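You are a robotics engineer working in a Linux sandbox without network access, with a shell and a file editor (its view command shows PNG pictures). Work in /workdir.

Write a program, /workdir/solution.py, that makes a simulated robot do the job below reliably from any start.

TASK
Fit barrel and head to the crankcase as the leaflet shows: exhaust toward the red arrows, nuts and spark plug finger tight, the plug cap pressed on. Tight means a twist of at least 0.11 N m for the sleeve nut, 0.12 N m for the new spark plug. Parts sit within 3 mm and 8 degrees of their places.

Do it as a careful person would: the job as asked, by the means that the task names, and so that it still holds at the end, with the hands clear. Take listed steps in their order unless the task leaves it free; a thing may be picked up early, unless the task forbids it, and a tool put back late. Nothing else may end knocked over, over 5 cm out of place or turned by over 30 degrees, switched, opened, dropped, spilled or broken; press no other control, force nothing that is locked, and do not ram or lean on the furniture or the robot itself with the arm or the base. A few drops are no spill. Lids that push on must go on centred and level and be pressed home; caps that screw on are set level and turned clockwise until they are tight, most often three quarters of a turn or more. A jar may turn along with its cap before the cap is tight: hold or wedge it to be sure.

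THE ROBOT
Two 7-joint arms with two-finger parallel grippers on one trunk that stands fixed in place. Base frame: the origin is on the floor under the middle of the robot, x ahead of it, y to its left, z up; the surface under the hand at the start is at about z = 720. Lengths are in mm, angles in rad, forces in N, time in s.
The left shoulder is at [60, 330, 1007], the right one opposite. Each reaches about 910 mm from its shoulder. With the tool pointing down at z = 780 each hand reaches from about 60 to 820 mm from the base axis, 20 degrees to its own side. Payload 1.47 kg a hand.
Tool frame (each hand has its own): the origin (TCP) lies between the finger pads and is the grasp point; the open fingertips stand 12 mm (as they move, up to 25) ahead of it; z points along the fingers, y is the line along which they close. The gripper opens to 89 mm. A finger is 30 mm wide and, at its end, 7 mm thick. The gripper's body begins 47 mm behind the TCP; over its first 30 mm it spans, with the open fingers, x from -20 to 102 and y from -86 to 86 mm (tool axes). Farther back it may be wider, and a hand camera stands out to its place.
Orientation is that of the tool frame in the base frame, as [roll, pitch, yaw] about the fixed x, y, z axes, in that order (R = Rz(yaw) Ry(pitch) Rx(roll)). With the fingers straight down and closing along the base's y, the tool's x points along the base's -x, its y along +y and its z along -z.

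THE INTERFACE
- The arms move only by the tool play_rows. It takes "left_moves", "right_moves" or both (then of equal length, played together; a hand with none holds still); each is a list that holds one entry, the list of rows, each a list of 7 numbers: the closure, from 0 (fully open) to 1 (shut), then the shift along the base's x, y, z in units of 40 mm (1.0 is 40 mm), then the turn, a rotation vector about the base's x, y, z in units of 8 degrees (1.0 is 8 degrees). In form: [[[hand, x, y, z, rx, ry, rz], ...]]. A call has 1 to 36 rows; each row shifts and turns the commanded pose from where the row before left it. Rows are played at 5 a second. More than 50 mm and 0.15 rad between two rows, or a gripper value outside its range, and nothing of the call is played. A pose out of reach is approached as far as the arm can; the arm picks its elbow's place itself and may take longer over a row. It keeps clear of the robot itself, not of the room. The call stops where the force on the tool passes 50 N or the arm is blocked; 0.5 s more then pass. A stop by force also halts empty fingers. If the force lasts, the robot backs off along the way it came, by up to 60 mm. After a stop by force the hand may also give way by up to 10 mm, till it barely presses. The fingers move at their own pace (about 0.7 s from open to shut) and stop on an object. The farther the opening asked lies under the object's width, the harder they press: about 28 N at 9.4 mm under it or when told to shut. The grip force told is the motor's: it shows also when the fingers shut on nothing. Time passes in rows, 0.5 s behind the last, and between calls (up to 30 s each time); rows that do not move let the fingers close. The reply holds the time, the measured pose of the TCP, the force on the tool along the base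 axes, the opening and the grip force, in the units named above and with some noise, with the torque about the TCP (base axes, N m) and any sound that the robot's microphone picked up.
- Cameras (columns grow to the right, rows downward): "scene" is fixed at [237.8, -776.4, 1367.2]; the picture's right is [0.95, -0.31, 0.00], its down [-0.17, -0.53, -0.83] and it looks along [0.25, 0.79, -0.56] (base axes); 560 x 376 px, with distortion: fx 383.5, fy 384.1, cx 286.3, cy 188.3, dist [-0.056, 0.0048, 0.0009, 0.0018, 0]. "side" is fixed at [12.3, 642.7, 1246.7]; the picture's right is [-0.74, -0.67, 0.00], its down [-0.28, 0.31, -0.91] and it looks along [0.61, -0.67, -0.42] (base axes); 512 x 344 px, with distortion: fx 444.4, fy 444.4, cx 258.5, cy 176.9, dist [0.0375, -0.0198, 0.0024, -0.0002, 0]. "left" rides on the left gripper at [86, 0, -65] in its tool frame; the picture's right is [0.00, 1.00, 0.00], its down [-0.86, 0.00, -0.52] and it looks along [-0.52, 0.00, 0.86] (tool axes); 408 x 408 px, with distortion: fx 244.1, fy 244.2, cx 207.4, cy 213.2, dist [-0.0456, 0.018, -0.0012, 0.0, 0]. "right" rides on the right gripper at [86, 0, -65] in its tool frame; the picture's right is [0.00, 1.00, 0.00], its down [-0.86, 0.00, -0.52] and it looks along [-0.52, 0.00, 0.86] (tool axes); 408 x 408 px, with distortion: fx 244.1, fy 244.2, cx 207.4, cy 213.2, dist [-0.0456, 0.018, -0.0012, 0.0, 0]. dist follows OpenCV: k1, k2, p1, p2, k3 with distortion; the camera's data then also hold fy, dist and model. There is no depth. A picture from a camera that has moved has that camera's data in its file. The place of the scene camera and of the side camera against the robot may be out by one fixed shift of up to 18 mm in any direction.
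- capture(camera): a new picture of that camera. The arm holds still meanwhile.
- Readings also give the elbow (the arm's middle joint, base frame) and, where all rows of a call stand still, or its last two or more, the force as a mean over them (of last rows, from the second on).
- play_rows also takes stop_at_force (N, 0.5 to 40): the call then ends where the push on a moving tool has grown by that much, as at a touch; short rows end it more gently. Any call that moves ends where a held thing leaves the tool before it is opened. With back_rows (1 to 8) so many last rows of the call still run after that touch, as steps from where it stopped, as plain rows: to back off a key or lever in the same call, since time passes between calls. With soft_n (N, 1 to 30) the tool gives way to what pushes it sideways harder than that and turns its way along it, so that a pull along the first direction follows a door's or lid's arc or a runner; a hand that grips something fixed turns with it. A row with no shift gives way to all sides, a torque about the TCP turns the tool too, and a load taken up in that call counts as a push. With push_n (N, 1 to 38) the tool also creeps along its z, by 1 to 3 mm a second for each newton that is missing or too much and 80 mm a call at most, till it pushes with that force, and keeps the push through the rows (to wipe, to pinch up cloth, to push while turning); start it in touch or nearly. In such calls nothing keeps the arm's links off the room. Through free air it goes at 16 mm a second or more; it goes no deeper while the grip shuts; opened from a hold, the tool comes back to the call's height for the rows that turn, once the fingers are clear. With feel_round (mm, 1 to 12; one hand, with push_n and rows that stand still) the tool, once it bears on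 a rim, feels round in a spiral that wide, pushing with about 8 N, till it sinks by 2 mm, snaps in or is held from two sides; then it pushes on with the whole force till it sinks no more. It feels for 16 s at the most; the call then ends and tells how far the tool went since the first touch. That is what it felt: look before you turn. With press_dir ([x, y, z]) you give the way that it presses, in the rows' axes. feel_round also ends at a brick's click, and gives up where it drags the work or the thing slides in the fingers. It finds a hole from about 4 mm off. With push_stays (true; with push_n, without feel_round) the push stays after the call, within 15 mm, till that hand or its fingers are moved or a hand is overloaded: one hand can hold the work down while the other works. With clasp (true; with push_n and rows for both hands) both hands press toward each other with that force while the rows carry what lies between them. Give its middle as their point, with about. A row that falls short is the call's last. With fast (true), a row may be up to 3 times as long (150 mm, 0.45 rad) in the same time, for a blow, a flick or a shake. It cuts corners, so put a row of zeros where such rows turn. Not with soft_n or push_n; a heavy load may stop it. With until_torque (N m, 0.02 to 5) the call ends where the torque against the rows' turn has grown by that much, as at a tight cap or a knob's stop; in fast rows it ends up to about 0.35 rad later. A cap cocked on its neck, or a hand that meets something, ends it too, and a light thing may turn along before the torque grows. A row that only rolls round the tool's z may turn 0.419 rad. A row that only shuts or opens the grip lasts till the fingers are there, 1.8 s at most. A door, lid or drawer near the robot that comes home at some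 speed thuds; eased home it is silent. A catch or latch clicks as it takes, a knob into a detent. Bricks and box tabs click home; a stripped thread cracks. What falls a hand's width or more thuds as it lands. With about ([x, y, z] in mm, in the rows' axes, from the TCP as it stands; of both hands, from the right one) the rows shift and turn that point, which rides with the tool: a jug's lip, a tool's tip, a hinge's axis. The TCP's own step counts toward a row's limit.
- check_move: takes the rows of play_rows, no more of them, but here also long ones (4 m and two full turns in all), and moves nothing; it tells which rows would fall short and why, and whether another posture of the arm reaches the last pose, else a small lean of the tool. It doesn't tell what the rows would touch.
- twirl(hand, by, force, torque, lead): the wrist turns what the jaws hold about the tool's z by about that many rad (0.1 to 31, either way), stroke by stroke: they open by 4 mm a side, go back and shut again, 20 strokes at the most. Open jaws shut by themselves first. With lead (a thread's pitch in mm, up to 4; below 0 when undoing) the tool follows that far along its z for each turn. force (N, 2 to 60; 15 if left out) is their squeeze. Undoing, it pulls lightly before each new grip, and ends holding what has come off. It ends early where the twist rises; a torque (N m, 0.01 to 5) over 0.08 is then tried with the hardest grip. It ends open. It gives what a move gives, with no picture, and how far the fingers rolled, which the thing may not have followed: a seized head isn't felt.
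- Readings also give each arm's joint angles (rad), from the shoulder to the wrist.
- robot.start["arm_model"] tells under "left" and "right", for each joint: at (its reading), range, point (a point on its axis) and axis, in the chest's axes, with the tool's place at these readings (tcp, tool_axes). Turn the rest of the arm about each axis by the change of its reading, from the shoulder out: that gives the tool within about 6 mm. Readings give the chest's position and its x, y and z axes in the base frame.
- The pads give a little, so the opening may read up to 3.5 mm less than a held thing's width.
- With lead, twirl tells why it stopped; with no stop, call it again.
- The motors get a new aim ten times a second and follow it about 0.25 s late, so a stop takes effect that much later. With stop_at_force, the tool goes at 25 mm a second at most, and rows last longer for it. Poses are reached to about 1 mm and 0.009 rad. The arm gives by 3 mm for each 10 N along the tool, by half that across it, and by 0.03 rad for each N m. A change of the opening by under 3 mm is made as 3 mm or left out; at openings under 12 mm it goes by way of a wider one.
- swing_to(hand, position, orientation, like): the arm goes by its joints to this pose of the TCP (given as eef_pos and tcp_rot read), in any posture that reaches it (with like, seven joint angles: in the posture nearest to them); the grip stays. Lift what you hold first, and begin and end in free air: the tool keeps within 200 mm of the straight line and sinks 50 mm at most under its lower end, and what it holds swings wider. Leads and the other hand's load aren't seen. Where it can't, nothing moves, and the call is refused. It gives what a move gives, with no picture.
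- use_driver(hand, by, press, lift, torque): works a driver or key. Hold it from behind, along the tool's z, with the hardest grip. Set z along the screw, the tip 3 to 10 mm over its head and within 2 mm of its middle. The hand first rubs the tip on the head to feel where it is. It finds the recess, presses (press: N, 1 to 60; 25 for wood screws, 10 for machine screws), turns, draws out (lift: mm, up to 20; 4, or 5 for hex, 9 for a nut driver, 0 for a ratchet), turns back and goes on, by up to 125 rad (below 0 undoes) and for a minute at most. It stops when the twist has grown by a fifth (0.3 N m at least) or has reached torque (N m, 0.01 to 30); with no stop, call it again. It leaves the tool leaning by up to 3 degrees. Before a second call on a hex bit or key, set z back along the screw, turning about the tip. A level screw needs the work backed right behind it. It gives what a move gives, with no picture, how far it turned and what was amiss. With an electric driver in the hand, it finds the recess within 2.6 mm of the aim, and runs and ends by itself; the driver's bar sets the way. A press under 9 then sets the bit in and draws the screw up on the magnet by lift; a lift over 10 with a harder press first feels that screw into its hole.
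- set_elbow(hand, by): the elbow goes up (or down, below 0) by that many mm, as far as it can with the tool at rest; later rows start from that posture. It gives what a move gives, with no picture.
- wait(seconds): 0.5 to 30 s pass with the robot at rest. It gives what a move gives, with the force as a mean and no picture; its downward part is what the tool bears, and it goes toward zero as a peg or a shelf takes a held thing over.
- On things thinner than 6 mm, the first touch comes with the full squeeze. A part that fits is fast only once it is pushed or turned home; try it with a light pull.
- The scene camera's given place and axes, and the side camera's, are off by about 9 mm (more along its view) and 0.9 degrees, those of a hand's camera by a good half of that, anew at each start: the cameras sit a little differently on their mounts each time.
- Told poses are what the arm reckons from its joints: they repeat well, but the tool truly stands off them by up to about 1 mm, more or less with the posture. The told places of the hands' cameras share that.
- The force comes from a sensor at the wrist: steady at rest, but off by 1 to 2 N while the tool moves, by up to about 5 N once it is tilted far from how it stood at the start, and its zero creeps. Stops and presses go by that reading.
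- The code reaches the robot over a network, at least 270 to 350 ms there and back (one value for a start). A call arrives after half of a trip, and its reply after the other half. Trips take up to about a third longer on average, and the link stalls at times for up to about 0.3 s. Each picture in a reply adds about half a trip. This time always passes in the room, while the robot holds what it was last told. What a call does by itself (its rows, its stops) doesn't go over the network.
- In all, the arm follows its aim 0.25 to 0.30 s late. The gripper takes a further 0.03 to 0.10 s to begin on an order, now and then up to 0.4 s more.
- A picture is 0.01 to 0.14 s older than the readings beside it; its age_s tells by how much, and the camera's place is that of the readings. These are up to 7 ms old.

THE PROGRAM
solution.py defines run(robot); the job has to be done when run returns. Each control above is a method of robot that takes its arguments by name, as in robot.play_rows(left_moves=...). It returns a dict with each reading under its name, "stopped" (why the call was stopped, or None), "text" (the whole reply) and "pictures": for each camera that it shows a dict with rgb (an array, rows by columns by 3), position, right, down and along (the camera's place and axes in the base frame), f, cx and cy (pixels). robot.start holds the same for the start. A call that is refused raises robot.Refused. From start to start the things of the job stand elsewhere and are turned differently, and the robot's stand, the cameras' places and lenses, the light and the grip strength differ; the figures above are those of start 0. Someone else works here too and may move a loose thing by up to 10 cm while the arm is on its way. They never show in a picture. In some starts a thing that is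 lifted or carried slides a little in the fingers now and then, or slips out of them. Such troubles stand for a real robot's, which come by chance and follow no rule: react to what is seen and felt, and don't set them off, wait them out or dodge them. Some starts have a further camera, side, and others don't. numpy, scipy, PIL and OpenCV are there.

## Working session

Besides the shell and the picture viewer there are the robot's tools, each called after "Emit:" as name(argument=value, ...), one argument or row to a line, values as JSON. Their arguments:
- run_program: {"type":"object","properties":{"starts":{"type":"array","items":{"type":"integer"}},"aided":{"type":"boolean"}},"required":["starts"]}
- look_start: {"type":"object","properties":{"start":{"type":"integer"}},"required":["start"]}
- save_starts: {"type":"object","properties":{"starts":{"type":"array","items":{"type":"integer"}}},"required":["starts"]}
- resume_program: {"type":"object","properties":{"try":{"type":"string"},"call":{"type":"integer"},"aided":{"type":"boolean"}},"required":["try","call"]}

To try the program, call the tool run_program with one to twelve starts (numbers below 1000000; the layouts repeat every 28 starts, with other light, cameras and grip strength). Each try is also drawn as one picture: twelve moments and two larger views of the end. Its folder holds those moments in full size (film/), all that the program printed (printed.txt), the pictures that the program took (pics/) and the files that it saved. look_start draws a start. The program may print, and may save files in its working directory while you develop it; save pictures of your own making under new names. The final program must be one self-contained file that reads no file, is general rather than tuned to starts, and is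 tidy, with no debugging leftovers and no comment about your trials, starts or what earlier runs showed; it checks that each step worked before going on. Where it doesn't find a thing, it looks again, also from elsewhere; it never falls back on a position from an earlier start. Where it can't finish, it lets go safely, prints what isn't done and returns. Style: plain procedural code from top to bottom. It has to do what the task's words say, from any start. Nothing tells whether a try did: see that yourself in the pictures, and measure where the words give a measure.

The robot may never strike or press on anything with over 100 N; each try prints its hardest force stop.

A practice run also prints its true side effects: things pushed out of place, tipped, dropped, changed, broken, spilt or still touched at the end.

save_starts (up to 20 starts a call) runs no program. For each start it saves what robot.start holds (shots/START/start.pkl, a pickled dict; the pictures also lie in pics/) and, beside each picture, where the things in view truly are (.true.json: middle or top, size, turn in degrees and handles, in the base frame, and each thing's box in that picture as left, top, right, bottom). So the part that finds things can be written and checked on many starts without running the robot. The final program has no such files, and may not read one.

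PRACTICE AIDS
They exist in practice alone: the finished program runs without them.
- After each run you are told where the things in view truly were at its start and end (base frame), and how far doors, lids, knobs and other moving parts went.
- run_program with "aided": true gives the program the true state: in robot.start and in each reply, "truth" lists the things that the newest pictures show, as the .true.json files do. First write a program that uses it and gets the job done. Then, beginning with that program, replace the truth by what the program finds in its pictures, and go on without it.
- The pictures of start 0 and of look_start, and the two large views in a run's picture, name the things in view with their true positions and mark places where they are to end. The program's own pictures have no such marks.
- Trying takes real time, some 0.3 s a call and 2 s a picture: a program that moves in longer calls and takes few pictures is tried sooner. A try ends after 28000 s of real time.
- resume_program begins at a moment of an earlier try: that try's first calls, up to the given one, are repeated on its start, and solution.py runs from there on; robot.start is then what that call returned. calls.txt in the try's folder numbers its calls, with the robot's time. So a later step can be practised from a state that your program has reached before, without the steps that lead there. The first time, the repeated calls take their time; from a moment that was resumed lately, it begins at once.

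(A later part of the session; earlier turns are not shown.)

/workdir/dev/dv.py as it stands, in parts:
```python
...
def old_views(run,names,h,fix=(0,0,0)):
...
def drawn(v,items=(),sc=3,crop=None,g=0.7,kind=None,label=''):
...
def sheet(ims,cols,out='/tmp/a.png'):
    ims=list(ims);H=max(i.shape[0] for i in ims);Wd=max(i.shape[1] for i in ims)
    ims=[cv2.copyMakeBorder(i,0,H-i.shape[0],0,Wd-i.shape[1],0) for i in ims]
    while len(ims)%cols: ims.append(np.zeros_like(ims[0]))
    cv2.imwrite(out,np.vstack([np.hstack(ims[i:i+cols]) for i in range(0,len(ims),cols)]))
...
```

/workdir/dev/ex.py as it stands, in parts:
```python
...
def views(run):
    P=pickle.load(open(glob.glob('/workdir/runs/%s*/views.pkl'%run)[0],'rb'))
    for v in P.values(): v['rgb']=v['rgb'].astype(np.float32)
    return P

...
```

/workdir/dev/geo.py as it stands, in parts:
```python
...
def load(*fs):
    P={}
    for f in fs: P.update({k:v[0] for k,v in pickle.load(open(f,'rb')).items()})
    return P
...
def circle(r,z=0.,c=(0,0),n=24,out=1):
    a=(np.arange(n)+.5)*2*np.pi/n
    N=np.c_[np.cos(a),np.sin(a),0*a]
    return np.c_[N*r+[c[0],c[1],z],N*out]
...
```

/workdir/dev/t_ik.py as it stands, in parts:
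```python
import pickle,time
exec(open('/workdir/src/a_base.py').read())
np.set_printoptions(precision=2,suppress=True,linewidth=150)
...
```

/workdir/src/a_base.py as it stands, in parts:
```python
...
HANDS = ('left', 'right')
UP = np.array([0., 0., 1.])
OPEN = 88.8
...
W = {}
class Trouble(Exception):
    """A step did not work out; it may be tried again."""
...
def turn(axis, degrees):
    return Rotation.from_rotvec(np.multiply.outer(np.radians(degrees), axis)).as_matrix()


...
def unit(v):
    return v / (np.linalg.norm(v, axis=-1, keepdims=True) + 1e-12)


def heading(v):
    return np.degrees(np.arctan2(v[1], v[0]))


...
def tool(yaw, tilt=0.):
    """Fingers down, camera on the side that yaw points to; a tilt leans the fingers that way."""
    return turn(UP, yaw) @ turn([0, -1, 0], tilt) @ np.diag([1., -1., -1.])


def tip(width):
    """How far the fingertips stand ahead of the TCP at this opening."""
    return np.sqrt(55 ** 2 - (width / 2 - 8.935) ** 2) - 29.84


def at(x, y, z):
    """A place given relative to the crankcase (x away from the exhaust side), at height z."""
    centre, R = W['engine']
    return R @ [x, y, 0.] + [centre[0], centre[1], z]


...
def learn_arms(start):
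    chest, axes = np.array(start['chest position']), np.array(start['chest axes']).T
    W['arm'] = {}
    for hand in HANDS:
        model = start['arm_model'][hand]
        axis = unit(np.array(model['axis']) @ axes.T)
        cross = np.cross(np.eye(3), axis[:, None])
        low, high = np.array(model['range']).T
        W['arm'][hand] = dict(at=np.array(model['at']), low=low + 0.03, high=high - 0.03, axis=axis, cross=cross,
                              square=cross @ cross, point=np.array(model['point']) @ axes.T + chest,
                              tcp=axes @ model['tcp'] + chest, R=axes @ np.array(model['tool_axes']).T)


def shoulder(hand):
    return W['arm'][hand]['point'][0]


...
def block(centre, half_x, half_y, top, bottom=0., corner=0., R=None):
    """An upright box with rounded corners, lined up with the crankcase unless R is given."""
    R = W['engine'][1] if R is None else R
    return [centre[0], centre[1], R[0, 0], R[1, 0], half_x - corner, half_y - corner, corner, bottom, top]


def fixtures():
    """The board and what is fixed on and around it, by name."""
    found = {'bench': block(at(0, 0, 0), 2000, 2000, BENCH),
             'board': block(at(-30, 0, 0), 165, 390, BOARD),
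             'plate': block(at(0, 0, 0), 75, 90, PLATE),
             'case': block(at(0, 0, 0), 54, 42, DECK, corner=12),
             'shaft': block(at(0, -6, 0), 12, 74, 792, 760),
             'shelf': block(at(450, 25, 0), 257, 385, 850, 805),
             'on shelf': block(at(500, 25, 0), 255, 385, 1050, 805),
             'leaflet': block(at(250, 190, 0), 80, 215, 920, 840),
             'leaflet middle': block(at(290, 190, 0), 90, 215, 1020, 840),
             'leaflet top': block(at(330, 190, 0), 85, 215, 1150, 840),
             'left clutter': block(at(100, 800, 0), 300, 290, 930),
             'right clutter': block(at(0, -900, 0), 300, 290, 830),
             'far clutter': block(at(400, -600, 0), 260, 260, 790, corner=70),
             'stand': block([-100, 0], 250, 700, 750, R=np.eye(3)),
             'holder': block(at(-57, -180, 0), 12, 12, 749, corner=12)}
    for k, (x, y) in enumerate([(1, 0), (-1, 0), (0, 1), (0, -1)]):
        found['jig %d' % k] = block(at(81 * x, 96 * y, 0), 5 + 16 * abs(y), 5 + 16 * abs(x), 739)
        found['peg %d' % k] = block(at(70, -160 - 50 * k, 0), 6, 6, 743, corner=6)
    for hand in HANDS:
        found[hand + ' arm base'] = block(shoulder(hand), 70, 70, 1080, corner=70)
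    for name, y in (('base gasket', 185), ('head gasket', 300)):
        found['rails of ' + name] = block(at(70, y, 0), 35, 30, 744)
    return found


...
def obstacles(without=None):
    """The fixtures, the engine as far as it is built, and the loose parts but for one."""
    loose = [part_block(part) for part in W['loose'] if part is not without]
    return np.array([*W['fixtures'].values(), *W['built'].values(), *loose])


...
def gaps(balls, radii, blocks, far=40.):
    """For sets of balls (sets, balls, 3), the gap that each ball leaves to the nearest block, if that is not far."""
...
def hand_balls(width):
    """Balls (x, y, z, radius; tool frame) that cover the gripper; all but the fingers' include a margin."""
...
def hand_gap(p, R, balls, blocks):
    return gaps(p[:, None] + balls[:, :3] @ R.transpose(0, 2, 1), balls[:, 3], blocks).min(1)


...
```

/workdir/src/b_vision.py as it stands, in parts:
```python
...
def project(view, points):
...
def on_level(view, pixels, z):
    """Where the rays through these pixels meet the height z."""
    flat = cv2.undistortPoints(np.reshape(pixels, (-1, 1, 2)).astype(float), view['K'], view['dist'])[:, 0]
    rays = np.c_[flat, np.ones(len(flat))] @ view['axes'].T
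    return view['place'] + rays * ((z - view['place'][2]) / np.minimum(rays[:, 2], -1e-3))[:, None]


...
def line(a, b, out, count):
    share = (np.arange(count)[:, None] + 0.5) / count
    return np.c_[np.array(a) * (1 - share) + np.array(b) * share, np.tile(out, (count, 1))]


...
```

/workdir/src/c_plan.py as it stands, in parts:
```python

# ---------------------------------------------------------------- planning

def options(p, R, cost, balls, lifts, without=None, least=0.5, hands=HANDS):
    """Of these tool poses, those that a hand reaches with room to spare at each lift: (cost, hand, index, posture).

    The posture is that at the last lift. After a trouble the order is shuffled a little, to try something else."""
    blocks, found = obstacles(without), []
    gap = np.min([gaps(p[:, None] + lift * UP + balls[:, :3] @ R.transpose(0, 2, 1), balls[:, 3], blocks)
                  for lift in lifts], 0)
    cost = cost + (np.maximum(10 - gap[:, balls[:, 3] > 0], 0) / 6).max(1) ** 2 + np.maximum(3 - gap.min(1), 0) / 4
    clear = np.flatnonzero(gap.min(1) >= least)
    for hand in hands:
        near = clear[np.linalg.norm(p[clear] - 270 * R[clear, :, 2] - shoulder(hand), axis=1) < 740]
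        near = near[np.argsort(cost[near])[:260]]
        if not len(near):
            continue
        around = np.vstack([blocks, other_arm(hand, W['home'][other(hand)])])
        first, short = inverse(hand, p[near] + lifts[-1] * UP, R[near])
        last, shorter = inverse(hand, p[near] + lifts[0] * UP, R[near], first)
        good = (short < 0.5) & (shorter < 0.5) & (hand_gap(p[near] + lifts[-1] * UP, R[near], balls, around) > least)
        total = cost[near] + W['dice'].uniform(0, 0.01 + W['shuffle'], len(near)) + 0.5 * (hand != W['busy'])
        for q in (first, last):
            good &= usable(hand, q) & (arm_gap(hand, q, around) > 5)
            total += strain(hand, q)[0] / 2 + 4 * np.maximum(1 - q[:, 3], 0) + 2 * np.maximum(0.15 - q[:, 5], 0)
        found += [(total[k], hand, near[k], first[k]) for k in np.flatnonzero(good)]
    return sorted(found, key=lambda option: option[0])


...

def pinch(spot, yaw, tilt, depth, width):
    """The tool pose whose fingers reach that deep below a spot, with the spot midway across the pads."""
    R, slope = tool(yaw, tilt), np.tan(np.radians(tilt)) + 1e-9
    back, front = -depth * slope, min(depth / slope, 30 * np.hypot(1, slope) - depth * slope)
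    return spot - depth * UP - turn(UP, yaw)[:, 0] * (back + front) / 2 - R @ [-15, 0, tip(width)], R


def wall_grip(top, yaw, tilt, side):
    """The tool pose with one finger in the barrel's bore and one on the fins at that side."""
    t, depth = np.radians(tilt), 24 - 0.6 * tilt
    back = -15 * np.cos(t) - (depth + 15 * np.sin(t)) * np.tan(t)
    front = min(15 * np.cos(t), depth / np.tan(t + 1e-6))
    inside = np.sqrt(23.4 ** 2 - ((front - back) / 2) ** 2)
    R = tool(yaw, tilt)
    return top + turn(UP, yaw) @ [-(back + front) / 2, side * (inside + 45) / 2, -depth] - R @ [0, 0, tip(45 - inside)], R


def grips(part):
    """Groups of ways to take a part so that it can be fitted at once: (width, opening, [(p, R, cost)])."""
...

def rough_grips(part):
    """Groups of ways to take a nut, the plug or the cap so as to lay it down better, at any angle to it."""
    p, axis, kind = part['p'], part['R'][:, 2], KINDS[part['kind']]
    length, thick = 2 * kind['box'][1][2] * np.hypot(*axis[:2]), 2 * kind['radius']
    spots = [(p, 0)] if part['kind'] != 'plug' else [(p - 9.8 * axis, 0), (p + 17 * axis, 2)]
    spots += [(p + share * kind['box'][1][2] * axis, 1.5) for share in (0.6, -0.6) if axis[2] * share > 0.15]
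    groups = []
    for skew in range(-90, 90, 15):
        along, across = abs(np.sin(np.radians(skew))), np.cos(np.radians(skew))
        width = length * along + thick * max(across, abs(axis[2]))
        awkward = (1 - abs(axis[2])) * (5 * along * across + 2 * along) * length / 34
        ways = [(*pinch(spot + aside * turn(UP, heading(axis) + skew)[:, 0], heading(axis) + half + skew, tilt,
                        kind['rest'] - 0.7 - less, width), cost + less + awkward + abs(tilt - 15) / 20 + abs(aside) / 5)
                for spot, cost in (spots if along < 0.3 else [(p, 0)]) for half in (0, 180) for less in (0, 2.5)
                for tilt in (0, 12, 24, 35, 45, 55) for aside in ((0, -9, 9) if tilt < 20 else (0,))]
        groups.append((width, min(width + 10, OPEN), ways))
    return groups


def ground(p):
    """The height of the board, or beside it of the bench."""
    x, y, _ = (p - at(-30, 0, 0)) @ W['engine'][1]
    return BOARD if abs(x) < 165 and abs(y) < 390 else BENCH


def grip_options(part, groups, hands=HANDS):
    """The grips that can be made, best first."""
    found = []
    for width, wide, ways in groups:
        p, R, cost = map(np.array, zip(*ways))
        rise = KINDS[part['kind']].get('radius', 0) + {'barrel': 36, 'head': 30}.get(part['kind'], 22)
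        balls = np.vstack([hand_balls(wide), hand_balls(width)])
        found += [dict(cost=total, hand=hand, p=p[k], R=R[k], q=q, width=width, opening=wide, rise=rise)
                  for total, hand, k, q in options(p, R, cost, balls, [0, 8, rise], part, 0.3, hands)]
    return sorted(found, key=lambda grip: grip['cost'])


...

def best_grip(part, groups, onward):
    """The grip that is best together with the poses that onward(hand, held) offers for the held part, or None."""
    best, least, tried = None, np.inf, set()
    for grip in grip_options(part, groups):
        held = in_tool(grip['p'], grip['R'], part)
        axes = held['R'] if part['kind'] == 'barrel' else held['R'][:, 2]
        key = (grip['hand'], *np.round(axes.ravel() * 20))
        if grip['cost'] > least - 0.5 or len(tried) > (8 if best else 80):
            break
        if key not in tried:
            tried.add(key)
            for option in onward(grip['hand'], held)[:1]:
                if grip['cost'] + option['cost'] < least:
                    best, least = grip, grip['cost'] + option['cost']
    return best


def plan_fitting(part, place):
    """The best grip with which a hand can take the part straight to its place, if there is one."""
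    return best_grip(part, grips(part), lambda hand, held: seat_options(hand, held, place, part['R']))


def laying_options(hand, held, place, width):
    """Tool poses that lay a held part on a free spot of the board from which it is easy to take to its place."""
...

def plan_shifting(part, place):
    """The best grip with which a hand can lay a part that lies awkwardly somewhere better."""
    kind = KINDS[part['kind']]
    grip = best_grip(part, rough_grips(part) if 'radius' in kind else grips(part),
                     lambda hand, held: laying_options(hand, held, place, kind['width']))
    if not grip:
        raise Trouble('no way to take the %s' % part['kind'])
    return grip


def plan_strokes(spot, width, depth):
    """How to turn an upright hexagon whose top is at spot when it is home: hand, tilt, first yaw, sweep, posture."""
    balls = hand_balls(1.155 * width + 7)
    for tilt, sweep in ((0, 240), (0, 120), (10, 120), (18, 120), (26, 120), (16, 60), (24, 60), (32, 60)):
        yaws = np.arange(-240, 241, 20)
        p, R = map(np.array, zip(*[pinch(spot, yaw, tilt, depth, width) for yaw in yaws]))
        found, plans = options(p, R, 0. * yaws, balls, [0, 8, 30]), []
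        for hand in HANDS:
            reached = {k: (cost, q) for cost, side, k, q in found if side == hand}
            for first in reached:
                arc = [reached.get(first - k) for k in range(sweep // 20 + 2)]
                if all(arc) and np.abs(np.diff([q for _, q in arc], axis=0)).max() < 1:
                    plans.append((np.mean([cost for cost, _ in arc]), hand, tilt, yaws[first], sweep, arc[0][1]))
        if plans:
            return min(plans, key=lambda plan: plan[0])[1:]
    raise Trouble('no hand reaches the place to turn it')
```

View /tmp/a.png

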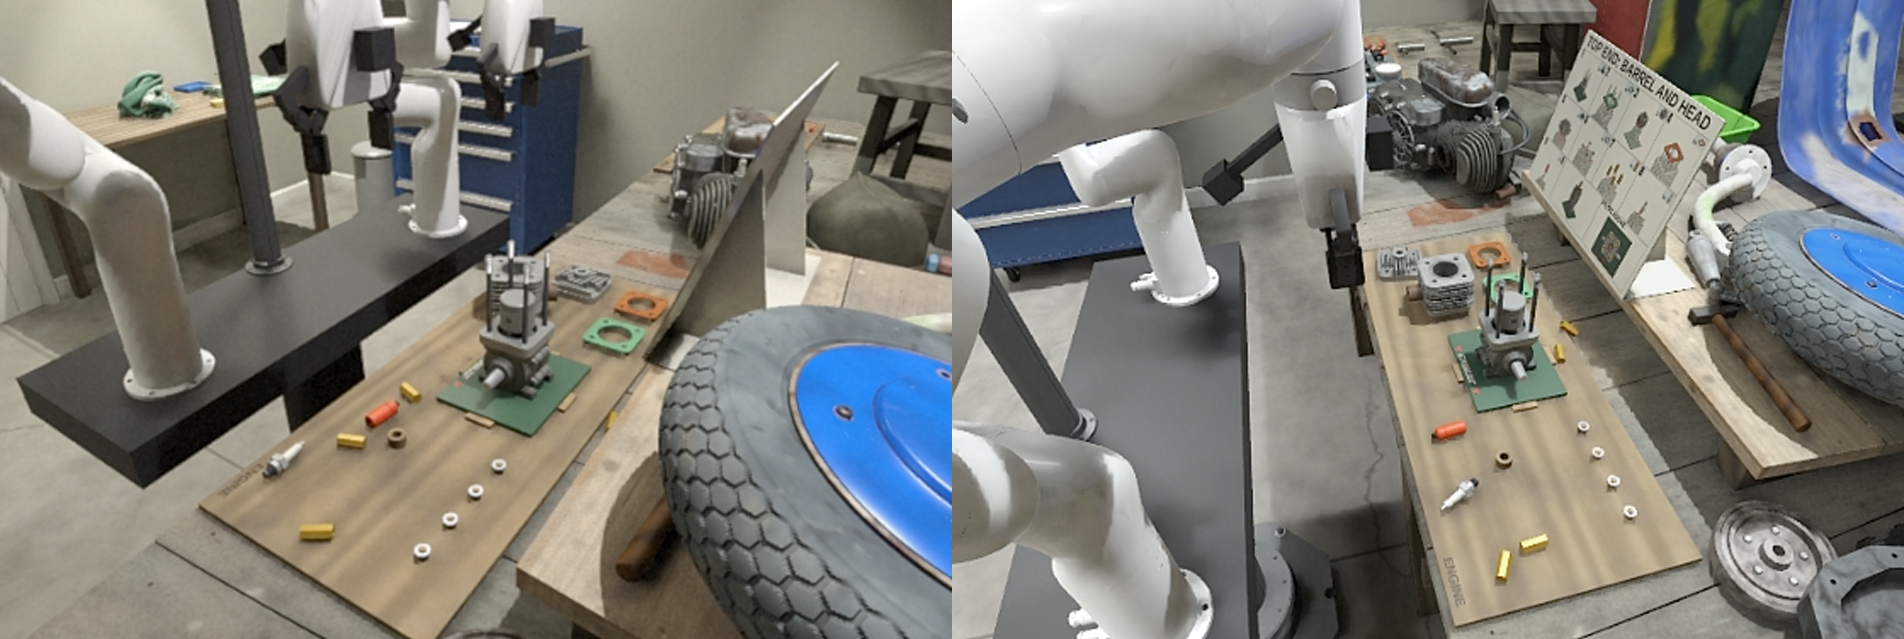

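```bash
cd /workdir; cat > /tmp/v.py <<'E'
exec(open('/workdir/dev/ex.py').read())
W['mount']=pickle.load(open('/workdir/dev/mount0.pkl','rb'))
W['engine']=(np.array([543,-25,0.]),np.eye(3))
P=pickle.load(open('/workdir/runs/005_start0/pics.pkl','rb'))
vs=old_views('005_start0',['leaf1','leaf2','leaf3'],'left') if 'left' in str(P['leaf1'][0].keys()) or True else 0
ims=[]
def seg(a,b): return line(at(*a),at(*b),[0,0,1],25)[:,:3]
pts=np.vstack([seg((193,-360,850),(193,400,850)),seg((193,-360,805),(193,400,805)),seg((170,-25,850),(170,405,850)),seg((170,-25,850),(330,-25,1150))])
for v in vs+[views('017')['n_hover'],views('017')['n_hover2']]:
    im=drawn(v,sc=1.5)
    for u in project(v,pts): 
        if abs(u).max()<3000: cv2.circle(im,tuple(int(x) for x in (u+.5)*1.5),2,(0,0,255),-1)
    ims.append(im);print(v['place'])
sheet(ims,3)
E
python /tmp/v.py
```

```text
[ 595.13  258.21 1036.94]
[ 595.64   98.31 1034.8 ]
[610.85 118.   985.65]
[507.75  62.03 967.51]
[507.51  63.52 953.9 ]
```

View /tmp/a.png

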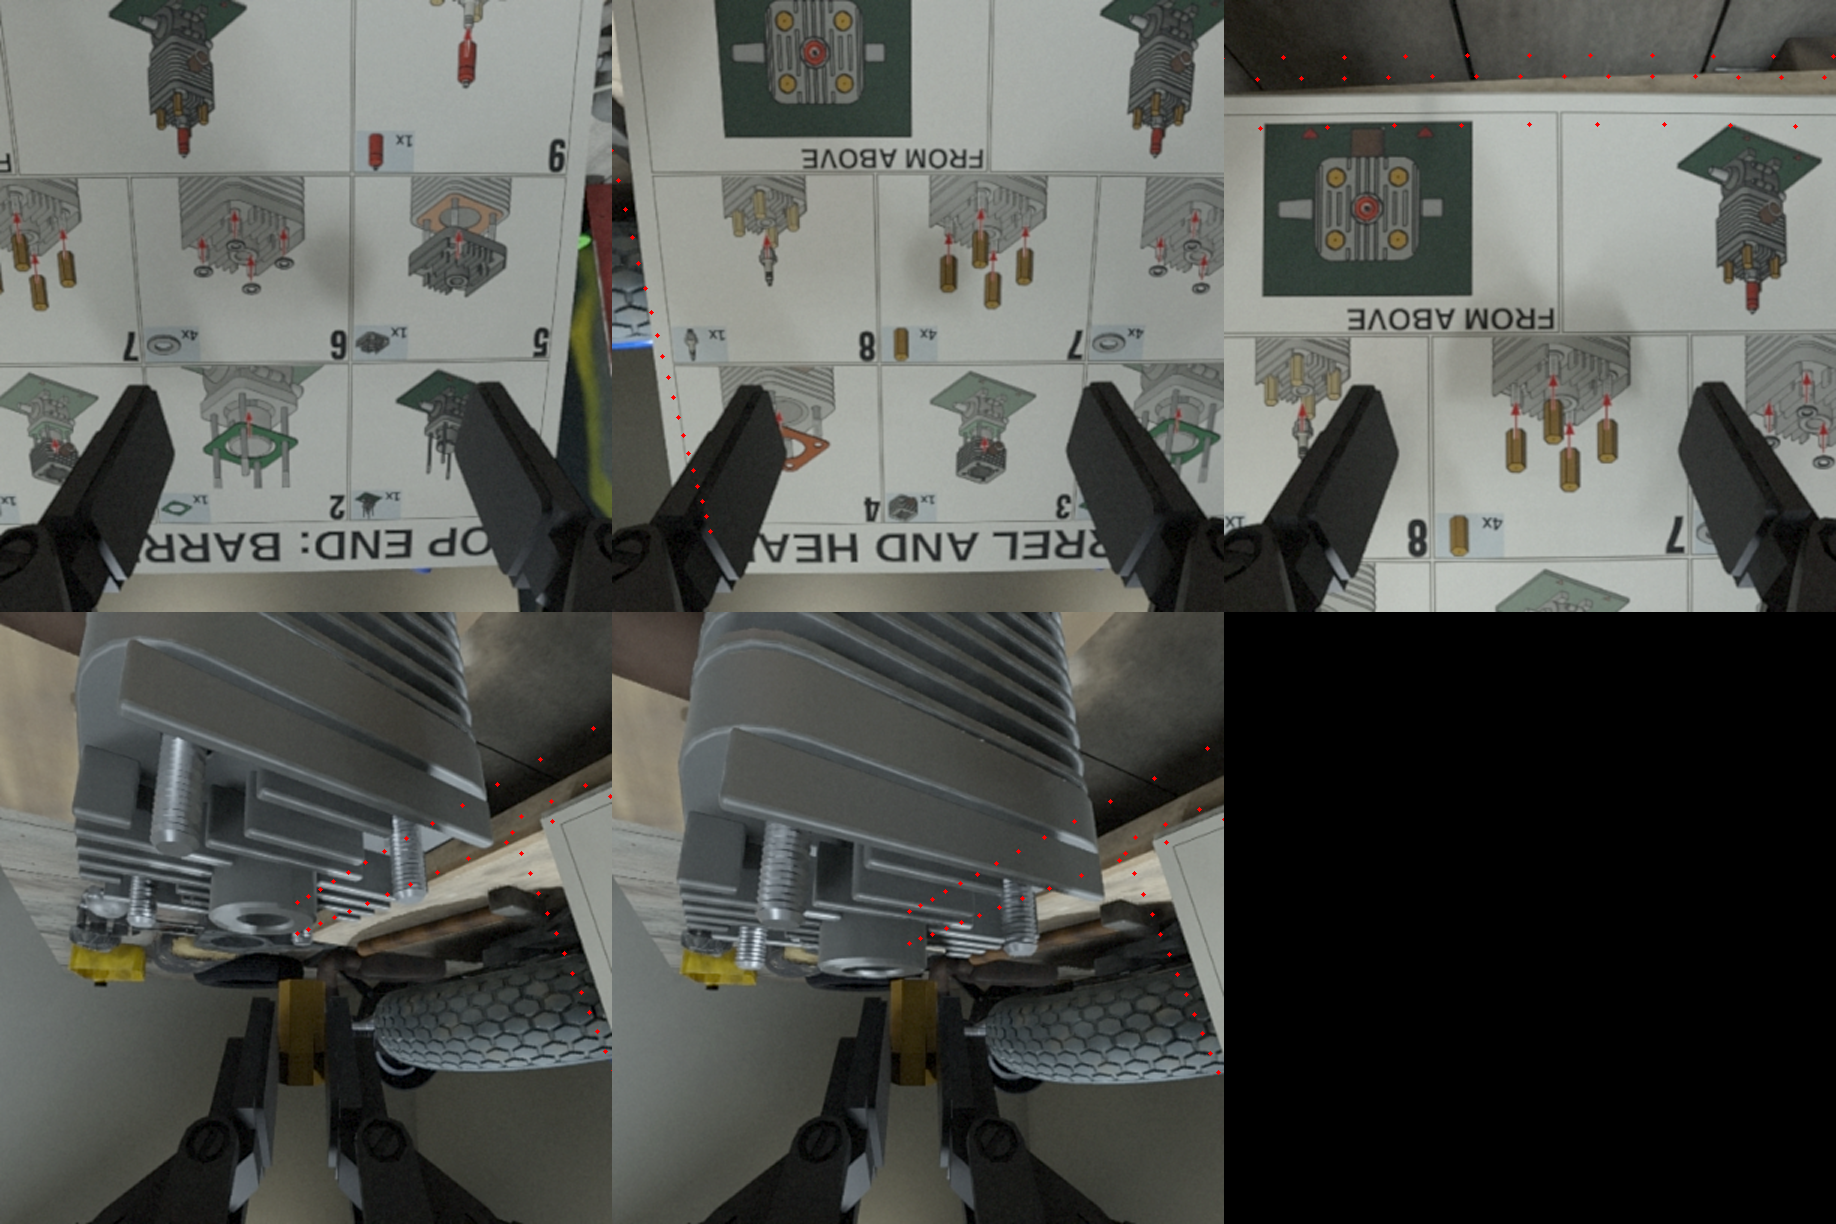

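```bash
cd /workdir; cat >> /tmp/v.py <<'E'
def ray(v,u): 
    d=on_level(v,np.array([u])/1.5-.5,0)[0]-v['place'];return unit(d)
def ray(v,u):
    f=cv2.undistortPoints((np.array([[u]],float)+.5)/1.5-.5,v['K'],v['dist'])[0,0];return unit(v['axes']@[*f,1])
h=views('017')['n_hover'];l1,l2,l3=vs
def yline(obs):
    A=[];b=[]
    for v,u in obs:
        r=ray(v,u);n=unit(np.array([r[2],-r[0]]));A.append(n);b.append(n@v['place'][[0,2]])
    x=np.linalg.lstsq(np.array(A),np.array(b),rcond=None)[0];return x-[543,0],np.array(A)@x-b
print('leaflet lower edge',yline([(h,(541,208)),(l3,(300,95))]))
def tri(obs):
    A=sum(np.eye(3)-np.outer(ray(v,u),ray(v,u)) for v,u in obs);b=sum((np.eye(3)-np.outer(ray(v,u),ray(v,u)))@v['place'] for v,u in obs);return np.linalg.solve(A,b)-[543,-25,0]
print('leaflet pts',tri([(l1,(133,178)),(l2,(990-612,175)),(l3,(1559-1224,335))]) ,tri([(l1,(350,363)),(l2,(1110-612,363))]))
print(tri([(l2,(990-612,175)),(l3,(1559-1224,335))]),tri([(l2,(880-612,176)),(l3,(1435-1224,337))]),tri([(l2,(911-612,136)),(l3,(1472-1224,295))]))
print('wood edge',yline([(h,(525,205)),(l3,(300,82))]),yline([(h,(500,207)),(l3,(300,82))]))
v=h;cv2.imwrite('/tmp/a.png',np.hstack([drawn(h,sc=8,crop=(50,350,150)),drawn(l3,sc=8,crop=(50,340,55))]))
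E
python /tmp/v.py | tail -5
```

```text
[507.51  63.52 953.9 ]
leaflet lower edge (array([173.12, 856.49]), array([0., 0.]))
leaflet pts [270.22 166.45 913.66] [ 444.62  330.23 1021.61]
[203.08 154.08 946.05] [204.52 105.41 945.97] [198.14 119.78 930.84]
wood edge (array([172.07, 850.74]), array([0., 0.])) (array([181.4 , 838.67]), array([-0., -0.]))
```

View /tmp/a.png

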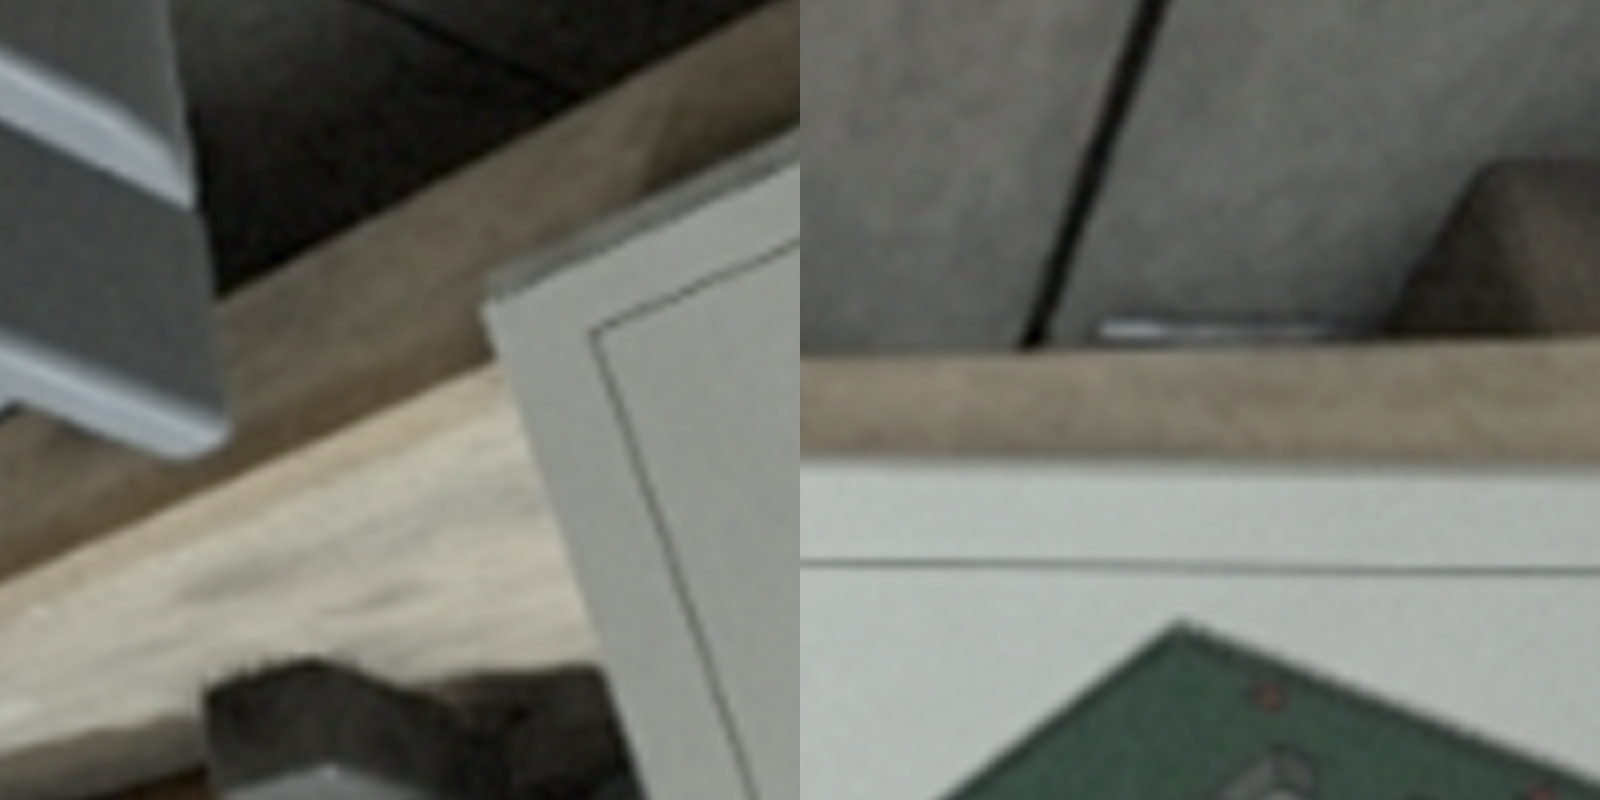

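```bash
cd /workdir; python - <<'E'
s=open('/workdir/src/c_plan.py').read()
a=s.index("def pinch(");b=s.index("def wall_grip(")
s=s[:a]+'''def pinch(spot, yaw, tilt, depth, width):
    """The tool pose whose fingers reach that deep below a spot, with the spot midway across the pads."""
    R, slope, side = tool(yaw, tilt), np.tan(np.radians(abs(tilt))) + 1e-9, 1 if tilt >= 0 else -1
    back, front = -depth * slope, min(depth / slope, 30 * np.hypot(1, slope) - depth * slope)
    return spot - depth * UP - side * turn(UP, yaw)[:, 0] * (back + front) / 2 - R @ [-15 * side, 0, tip(width)], R


'''+s[b:]
a=s.index("def rough_grips(part):");b=s.index("def ground(p):")
s=s[:a]+'''def rough_grips(part, count):
    """Groups of ways, drawn by lot, to take a nut, the plug or the cap so as to lay it down better."""
    p, axis, kind, dice = part['p'], part['R'][:, 2], KINDS[part['kind']], W['dice']
    half, thick, groups = kind['box'][1][2], 2 * kind['radius'], []
    length = 2 * half * np.hypot(*axis[:2])
    for skew in (0, 0, 0, 90, 15, -15, 30, -30, 45, -45, 60, -60, 75, -75):
        along, across = abs(np.sin(np.radians(skew))), np.cos(np.radians(skew))
        width, ways = length * along + thick * max(across, abs(axis[2])), []
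        awkward = (1 - abs(axis[2])) * (5 * along * across + 2 * along) * length / 34
        for _ in range(count):
            yaw, tilt = heading(axis) + skew + dice.choice([0, 180]), dice.choice([-15, 0, 0, 12, 24, 35, 45, 55, 62])
            lean, less, aside, over = dice.uniform([-22, 0, -10, -5], [22, 4.5, 10, 5]) * (dice.random(4) < 0.6)
            slide = dice.uniform(-0.7, 0.7) * half * (dice.random() < 0.5) * (along < 0.3)
            forth, left = turn(UP, yaw)[:, :2].T
            spot = p + (slide - 9.8 * (part['kind'] == 'plug' and along < 0.3)) * axis
            if part['kind'] == 'plug' and slide < -8:
                continue
            place, R = pinch(spot + aside * forth * (abs(tilt) < 20) + over * left, yaw, tilt,
                             min(kind['rest'], 9) - 0.8 - less, width)
            cost = awkward + abs(tilt - 15) / 25 + abs(lean) / 8 + less / 1.5 + abs(aside) / 6 + abs(over) / 2.5
            ways.append((spot + turn(forth, lean) @ (place - spot), turn(forth, lean) @ R, cost + abs(slide) / 7))
        groups.append((width, min(width + 9, OPEN), ways))
    return groups


'''+s[b:]
a=s.index("def plan_shifting(");b=s.index("def plan_strokes(")
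s=s[:a]+'''def plan_shifting(part, place):
    """The best grip with which a hand can lay a part that lies awkwardly somewhere better."""
    kind = KINDS[part['kind']]
    for count in (100, 600, 1500):
        grip = best_grip(part, rough_grips(part, count) if 'radius' in kind else grips(part),
                         lambda hand, held: laying_options(hand, held, place, kind['width']))
        if grip and (grip['cost'] < 6 or count > 100):
            return grip
    raise Trouble('no way to take the %s' % part['kind'])


'''+s[b:]
s=s.replace('''    gap = np.min([gaps(p[:, None] + lift * UP + balls[:, :3] @ R.transpose(0, 2, 1), balls[:, 3], blocks)
                  for lift in lifts], 0)
''','''    gap, clear = np.full((len(p), len(balls)), 40.), np.arange(len(p))
    for lift in lifts:
        places = p[clear, None] + lift * UP + balls[:, :3] @ R[clear].transpose(0, 2, 1)
        gap[clear] = np.minimum(gap[clear], gaps(places, balls[:, 3], blocks))
        clear = np.flatnonzero(gap.min(1) >= least)
        if not len(clear):
            return []
''').replace("    clear = np.flatnonzero(gap.min(1) >= least)\n    for hand in hands:","    for hand in hands:")
open('/workdir/src/c_plan.py','w').write(s)
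s=open('/workdir/src/a_base.py').read()
a=s.index("             'leaflet': block");b=s.index("             'left clutter'")
s=s[:a]+s[b:]
s=s.replace('''    for hand in HANDS:
        found[hand + ' arm base']''','''    for top, below in ((875, 850), (905, 875), (945, 905), (1000, 945), (1070, 1000), (1160, 1070)):
        found['leaflet %d' % top] = block(at(272 + (below - 850) / 3, 190, 0), 101, 205, top, 850)
    for hand in HANDS:
        found[hand + ' arm base']''')
open('/workdir/src/a_base.py','w').write(s)
E
(OMP_NUM_THREADS=1 python dev/t_plan.py 3 9 10 12 1 5 > /tmp/p1.txt 2>&1 & OMP_NUM_THREADS=1 python dev/t_plan.py 21 23 24 25 14 4 > /tmp/p2.txt 2>&1; wait); cat /tmp/p1.txt /tmp/p2.txt | sed 's/washer/w/g'
```

```text
3 24s nut FAIL[164.  -4.] FAIL[164.  -4.] [l24,60]
9 16s nut FAIL[147.   1.] FAIL[147.   1.] [l0,240]
10 24s nut FAIL[98. -3.] FAIL[98. -3.] [r0,240]
12 14s cap Sr20/9 Sr21/9
1 25s nut Sl55/3 l55/9 [l0,240]
5 16s 
21 21s 
23 25s nut Sl19/9 FAIL[103.   7.] [l0,240]
24 14s nut Sl62/11 Sl62/11 [l0,240]
25 10s 
14 12s 
4 14s w:?
```

```bash
cd /workdir; python - <<'E'
s=open('/workdir/src/c_plan.py').read()
a=s.index("def pinch(");b=s.index("def wall_grip(")
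s=s[:a]+'''def pinch(spot, yaw, tilt, depth, width):
    """The tool pose whose fingers reach that deep below a spot, with the spot midway across the pads."""
    R, slope, side = tool(yaw, tilt), np.tan(np.radians(np.abs(tilt))) + 1e-9, np.where(np.less(tilt, 0), -1., 1.)
    middle = (np.minimum(depth / slope, 30 * np.hypot(1, slope) - depth * slope) - depth * slope) / 2
    corner = tip(width) * R[..., 2] - 15 * side[..., None] * R[..., 0]
    return spot - np.multiply.outer(depth, UP) - (side * middle)[..., None] * turn(UP, yaw)[..., 0] - corner, R


'''+s[b:]
a=s.index("def rough_grips(part, count):");b=s.index("def ground(p):")
s=s[:a]+'''def rough_grips(part):
    """Groups of ways to take a nut, the plug or the cap so as to lay it down better; bred to fit into tight places."""
    p, axis, kind, dice = part['p'], part['R'][:, 2], KINDS[part['kind']], W['dice']
    half, thick, blocks, groups = kind['box'][1][2], 2 * kind['radius'], obstacles(part), []
    length, deepest = 2 * half * np.hypot(*axis[:2]), min(kind['rest'], 9) - 0.8
    for skew in range(-180, 180, 15):
        along, across = abs(np.sin(np.radians(skew))), abs(np.cos(np.radians(skew)))
        width = length * along + thick * max(across, abs(axis[2]))
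        awkward = (1 - abs(axis[2])) * (5 * along * across + 2 * along) * length / 34
        balls = np.vstack([hand_balls(min(width + 9, OPEN)), hand_balls(width)[:35]])
        far = 0.7 * half * (along < 0.3)
        low, high = np.array([[-7, -20, -28, 2, -10, -5, -far * (part['kind'] != 'plug')], [7, 65, 28, deepest, 10, 5, far]])
        genes = np.vstack([dice.uniform(low, high, (60, 7)), [[0, tilt, 0, deepest, 0, 0, 0] for tilt in (0, 15, 30, 45)]])
        for spread in (0.15, 0.1, 0.07, 0.05, 0.03, 0):
            wide, tilt, lean, depth, aside, over, slide = genes.T
            yaw = heading(axis) + skew + wide
            forth, left = np.moveaxis(turn(UP, yaw), 2, 0)[:2]
            spot = p + np.outer(slide - 9.8 * (part['kind'] == 'plug' and along < 0.3), axis)
            aside = aside * np.clip(1 - np.abs(tilt) / 25, 0, 1)
            place, R = pinch(spot + aside[:, None] * forth + over[:, None] * left, yaw, tilt, depth, width)
            roll = Rotation.from_rotvec(forth * np.radians(lean)[:, None]).as_matrix()
            place, R = spot + np.einsum('nij,nj->ni', roll, place - spot), roll @ R
            cost = awkward + (np.abs([wide / 7, (tilt - 15) / 25, lean / 9, aside / 6, over / 2.5, slide / 7]).sum(0)
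                              + (deepest - depth) / 1.5)
            gap = np.minimum(hand_gap(place, R, balls, blocks), hand_gap(place + RISE * UP, R, balls, blocks))
            wrist = np.min([np.linalg.norm(place - 270 * R[..., 2] - shoulder(hand), axis=1) for hand in HANDS], 0)
            best = np.argsort(cost + 3 * np.maximum(0.6 - gap, 0) + np.maximum(wrist - 690, 0) / 5)[:10]
            if gap[best].max() < -160 * spread:
                break
            genes = np.vstack([genes[best], np.clip(np.repeat(genes[best], 5, 0)
                                                    + dice.normal(0, spread, (50, 7)) * (high - low), low, high)])
        groups.append((width, min(width + 9, OPEN), list(zip(place[best], R[best], cost[best]))))
    return groups


'''+s[b:]
a=s.index("def plan_shifting(");b=s.index("def plan_strokes(")
s=s[:a]+'''def plan_shifting(part, place):
    """The best grip with which a hand can lay a part that lies awkwardly somewhere better."""
    kind = KINDS[part['kind']]
    for least in (0.3, 0.3, -1, -2.5):
        grip = best_grip(part, rough_grips(part) if 'radius' in kind else grips(part), least,
                         lambda hand, held: laying_options(hand, held, place, kind['width']))
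        if grip:
            return grip
    raise Trouble('no way to take the %s' % part['kind'])


'''+s[b:]
s=s.replace("def best_grip(part, groups, onward):","def best_grip(part, groups, room, onward):").replace("for grip in grip_options(part, groups):","for grip in grip_options(part, groups, room):")
s=s.replace("best_grip(part, grips(part), lambda","best_grip(part, grips(part), 0.3, lambda")
s=s.replace("def grip_options(part, groups, hands=HANDS):","def grip_options(part, groups, room):").replace("[0, 8, rise], part, 0.3, hands)]","[0, 8, rise], part, room)]")
s=s.replace("rise = KINDS[part['kind']].get('radius', 0) + {'barrel': 36, 'head': 30}.get(part['kind'], 22)","rise = {'barrel': 36, 'head': 30}.get(part['kind'], RISE)")
s=s.replace("# ---------------------------------------------------------------- planning\n","# ---------------------------------------------------------------- planning\n\nRISE = 24.\n\n")
open('/workdir/src/c_plan.py','w').write(s)
E
(OMP_NUM_THREADS=1 python dev/t_plan.py 3 9 10 12 1 5 > /tmp/p1.txt 2>&1 & OMP_NUM_THREADS=1 python dev/t_plan.py 21 23 24 25 14 4 > /tmp/p2.txt 2>&1; wait); cat /tmp/p1.txt /tmp/p2.txt | sed 's/washer/w/g'
```

```text
3 16s nut Sr59/15 Sr59/14 [l24,60]
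9 16s nut Sr60/15 Sr59/17 [l0,240]
10 13s nut Sl45/11 Sl59/14 [r0,240]
12 16s cap Sr17/13 Sr14/8
1 28s nut Sl52/4 l55/9 [l0,240]
5 16s 
21 21s 
23 22s nut Sr43/11 Sr40/12 [l0,240]
24 18s 
25 13s 
14 15s 
4 21s w:?
```

```bash
cd /workdir; grep -h -i "stopped\|touch\|force" runs/01[1279]_start0/printed.txt | cut -c1-260 | head -20; echo ----; cut -c1-230 runs/020_start0/printed.txt | head -30; echo ---; sed -n 1,40p solution.py | cut -c1-200
```

```text
seat 123.7 [545.2, 8.3, 904.6] F [0.7, -1.0, -4.2] T [0.16, 0.02, -0.01] w 27.2 27.5 stopped in row 9 (left hand): the force on the tool changed by as much as was asked; the c {}
  | stopped in row 9 (left hand): the force on the tool changed by as much as was asked; the commanded pose now lies on the row's line, as far along as the tool got
in 158.9 [540.9, -23.9, 921.8] F [0.1, 0.1, 0.1] T [-0.01, 0.01, 0.0] w 76.0 16.6 stopped in row 18 (left hand): the force on the tool changed by as much as was asked; the  {}
  | stopped in row 18 (left hand): the force on the tool changed by as much as was asked; the commanded pose now lies on the row's line, as far along as the tool got
down 183.3 [493.3, 291.4, 758.0] F [0.0, 0.2, 0.7] T [-0.05, 0.05, -0.01] w 88.8 0.1 stopped in row 10 (left hand): the force on the tool changed by as much as was asked; the  {}
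in 204.8 [544.3, -23.9, 930.8] F [-0.1, 0.0, -1.9] T [0.02, -0.07, 0.02] w 85.1 28.0 stopped in row 32 (left hand): the force on the tool changed by as much as was asked; the  {}
  | stopped in row 32 (left hand): the force on the tool changed by as much as was asked; the commanded pose now lies on the row's line, as far along as the tool got
left_contact_force: [0.2, 0.2, 0.0]
left_grip_force: 0.0
right_contact_force: [0.1, 0.3, 0.6]
right_grip_force: 0.1
down 326.7 [558.5, -32.7, 960.0] F [1.1, -0.2, 1.2] T [0.09, 0.15, -0.06] w 16.0 27.7 | stopped in row 14 (right hand): the force on the tool changed by as much as was asked; the commanded pose now lies on the row's line, as far along as the tool got
165.0326271057129 ['stopped', 'text', 'clock', 'chest position', 'chest axes', 'fingers rolled', 'strokes', 'truth', 'pictures']
twirl 511.3 [568.8, -52.0, 967.1] F [0.1, -0.2, 0.3] T [0.02, -0.01, 0.0] w 22.4 0.0 | fingers rolled: 0.175 / strokes: 2 / stopped: the twist at the wrist rose to the torque asked for
225.58833241462708 ['stopped', 'text', 'clock', 'chest position', 'chest axes', 'fingers rolled', 'strokes', 'truth', 'pictures']
----
[569.91 -52.29 942.25] 29.097659894413045 0.7894736842105263
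turn t345 F[0.1 2.4 0.9] Tz-0.02 w14.1 yaw-31.0  []
  back t349 F[-0.4 -0.1  0.8] Tz-0.03 w23.7 yaw89.1  [] [569.83 -53.13 956.31]
turn t354 F[-2.7  2.4  1.1] Tz-0.02 w14.1 yaw-31.0  []
  back t358 F[-0.5  0.5  0.7] Tz-0.04 w23.7 yaw89.0  [] [570.25 -55.57 956.21]
turn t362 F[-1.   0.5  0.9] Tz-0.04 w14.1 yaw-30.9  []
  back t366 F[-0.6  0.4  0.5] Tz-0.04 w24.3 yaw89.5  [] [569.08 -56.09 956.31]
turn t371 F[-4.8 -0.6  1.8] Tz-0.01 w14.1 yaw-31.1  []
  back t375 F[-0.5  0.3  0.5] Tz-0.04 w24.3 yaw89.4  [] [570.87 -57.37 956.21]
turn t380 F[-0.1  3.8  0.8] Tz-0.02 w14.1 yaw-30.7  []
  back t384 F[-0.5  0.6  0.1] Tz-0.03 w24.3 yaw89.5  [] [570.13 -60.25 956.31]
turn t389 F[-1.   3.9  1. ] Tz-0.00 w14.1 yaw-31.1  []
  back t394 F[-0.6  0.1  0. ] Tz-0.05 w24.3 yaw89.4  [] [569.62 -62.29 955.61]
    [('sleeve nut', [570.0, -52.0, 941.0], 119.0, 0, [924.0, 958.0]), ('crankcase', [543.0, -25.0, 835.0], -90.0, 0, [732.0, 938.0])]
184.21628594398499
[570.57 -52.39 940.17] 29.443818045180468 0.8767123287671232
turn t404 F[-1.3  1.5  2.3] Tz-0.02 w14.1 yaw-90.7  []
  back t407 F[-0.2  0.   0.3] Tz-0.00 w24.3 yaw149.6  [] [570.96 -52.86 953.37]
turn t411 F[-1.   2.1  0.3] Tz-0.01 w14.1 yaw-90.7  []
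  back t414 F[0.2 0.  0. ] Tz0.00 w24.3 yaw149.3  [] [571.14 -53.19 952.77]
turn t418 F[-1.8  1.6  2. ] Tz0.00 w14.1 yaw-90.7  []
  back t421 F[0.  0.4 0.3] Tz-0.01 w24.3 yaw149.5  [] [570.84 -52.49 951.17]
turn t425 F[-1.5  2.3  0.2] Tz-0.01 w14.1 yaw-90.8  []
  back t428 F[ 0.2 -0.2  0.5] Tz0.00 w24.3 yaw149.5  [] [570.38 -52.27 950.07]
turn t432 F[-1.3  2.2  2.2] Tz-0.02 w14.1 yaw-90.7  []
  back t435 F[-0.1  0.   0.3] Tz-0.00 w24.3 yaw149.6  [] [570.24 -52.49 948.57]
turn t439 F[-1.4  1.9  0.2] Tz0.09 w14.1 yaw-90.7  []
  back t442 F[-0.1  0.2  0.2] Tz-0.00 w23.7 yaw149.5  [] [569.94 -52.19 947.67]
turn t444 F[-0.6  0.4  0.3] Tz-0.03 w14.1 yaw127.5 stopped in row 4 (right hand): the torque grew by the amount []
    [('sleeve nut', [570.0, -52.0, 936.0], 97.0, 0, [919.0, 953.0]), ('crankcase', [543.0, -25.0, 835.0], -90.0, 0, [732.0, 938.0])]
---
exec(open('/workdir/dev/ex.py').read())
def ft(h,c):
    r=W['now'];F=np.array(r.get(h+'_mean force',r[h+'_contact_force']));T=np.array(r[h+'_wrist_torque'])+np.cross(pose(h)[0]-c,F)/1000
    return 't%.0f F%s Tz%.2f w%.1f yaw%.1f %s %s'%(r['clock'],F.round(1),T[2],opening(h),heading(pose(h)[1][:,0]),(r['stopped'] or '')[:60],[l for l in r['text'].split('\n') if 'sound' in l or 'hear' 
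def arc(h,c,deg,dz,per,**o):
    n=int(np.ceil(abs(np.radians(deg))/per));p=pose(h)[0]
    if per<.2: o['about']=(c-p).tolist()
    return play(h,[(np.zeros(3),np.zeros(3))]+[(UP*dz/n,UP*np.radians(deg)/n)]*n,**o)
def run(robot):
    setup(robot);h='right'
    inh,Rin,C=pickle.load(open('/workdir/runs/017_start0/state.pkl','rb'))
    shift(h,[0,0,2]);jaws(h,26);p,R=pose(h);shift(h,-25*R[:,2]+[0,0,25])
    N=C+[27,-27,0];N[2]=943;t0=time.time()
    for tilt,stroke,count,per in ((25,120,6,.148),(0,240,8,.415)):
        R=tool(30+stroke/2,tilt);gp=np.array([-tilt*.3,0,tip(14)-8]);jaws(h,24)
        goto(h,N+[0,0,35]-R@gp,R);v=snap(h,'top%d'%tilt)
        best=max((fit([v],NUT,'brass',N+[0,0,dz],turn(UP,a),(2,2,5,0,0,30)) for a in (0,20,40) for dz in(-2,0)),key=lambda f:f[2]);print(best[0],heading(best[1][:,0]),best[2])
        N=best[0];a=heading(best[1][:,0]);y0=30+stroke/2;a=y0+(a-y0+30)%60-30;R=tool(a,tilt)
        settle(h,gp,N+[0,0,17-3],R)
        for k in range(count):
            W['asked'][h]=0;dz=1.25*stroke/360
            st=arc(h,N,-stroke,-dz,per,until_torque=.2);print('turn',ft(h,N))
            if st: break
            N[2]-=dz;W['asked'][h]=24;arc(h,N,stroke,0,per);print('  back',ft(h,N),pose(h)[0]+pose(h)[1]@gp)
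        top('nut','crank',z=800);print(time.time()-t0)
        if not st: shift(h,[0,0,25])
    for k in range(14):
        arc(h,N,-4,0,.415);print(ft(h,N))
    jaws(h,24);print(ft(h,N));top('nut')
```

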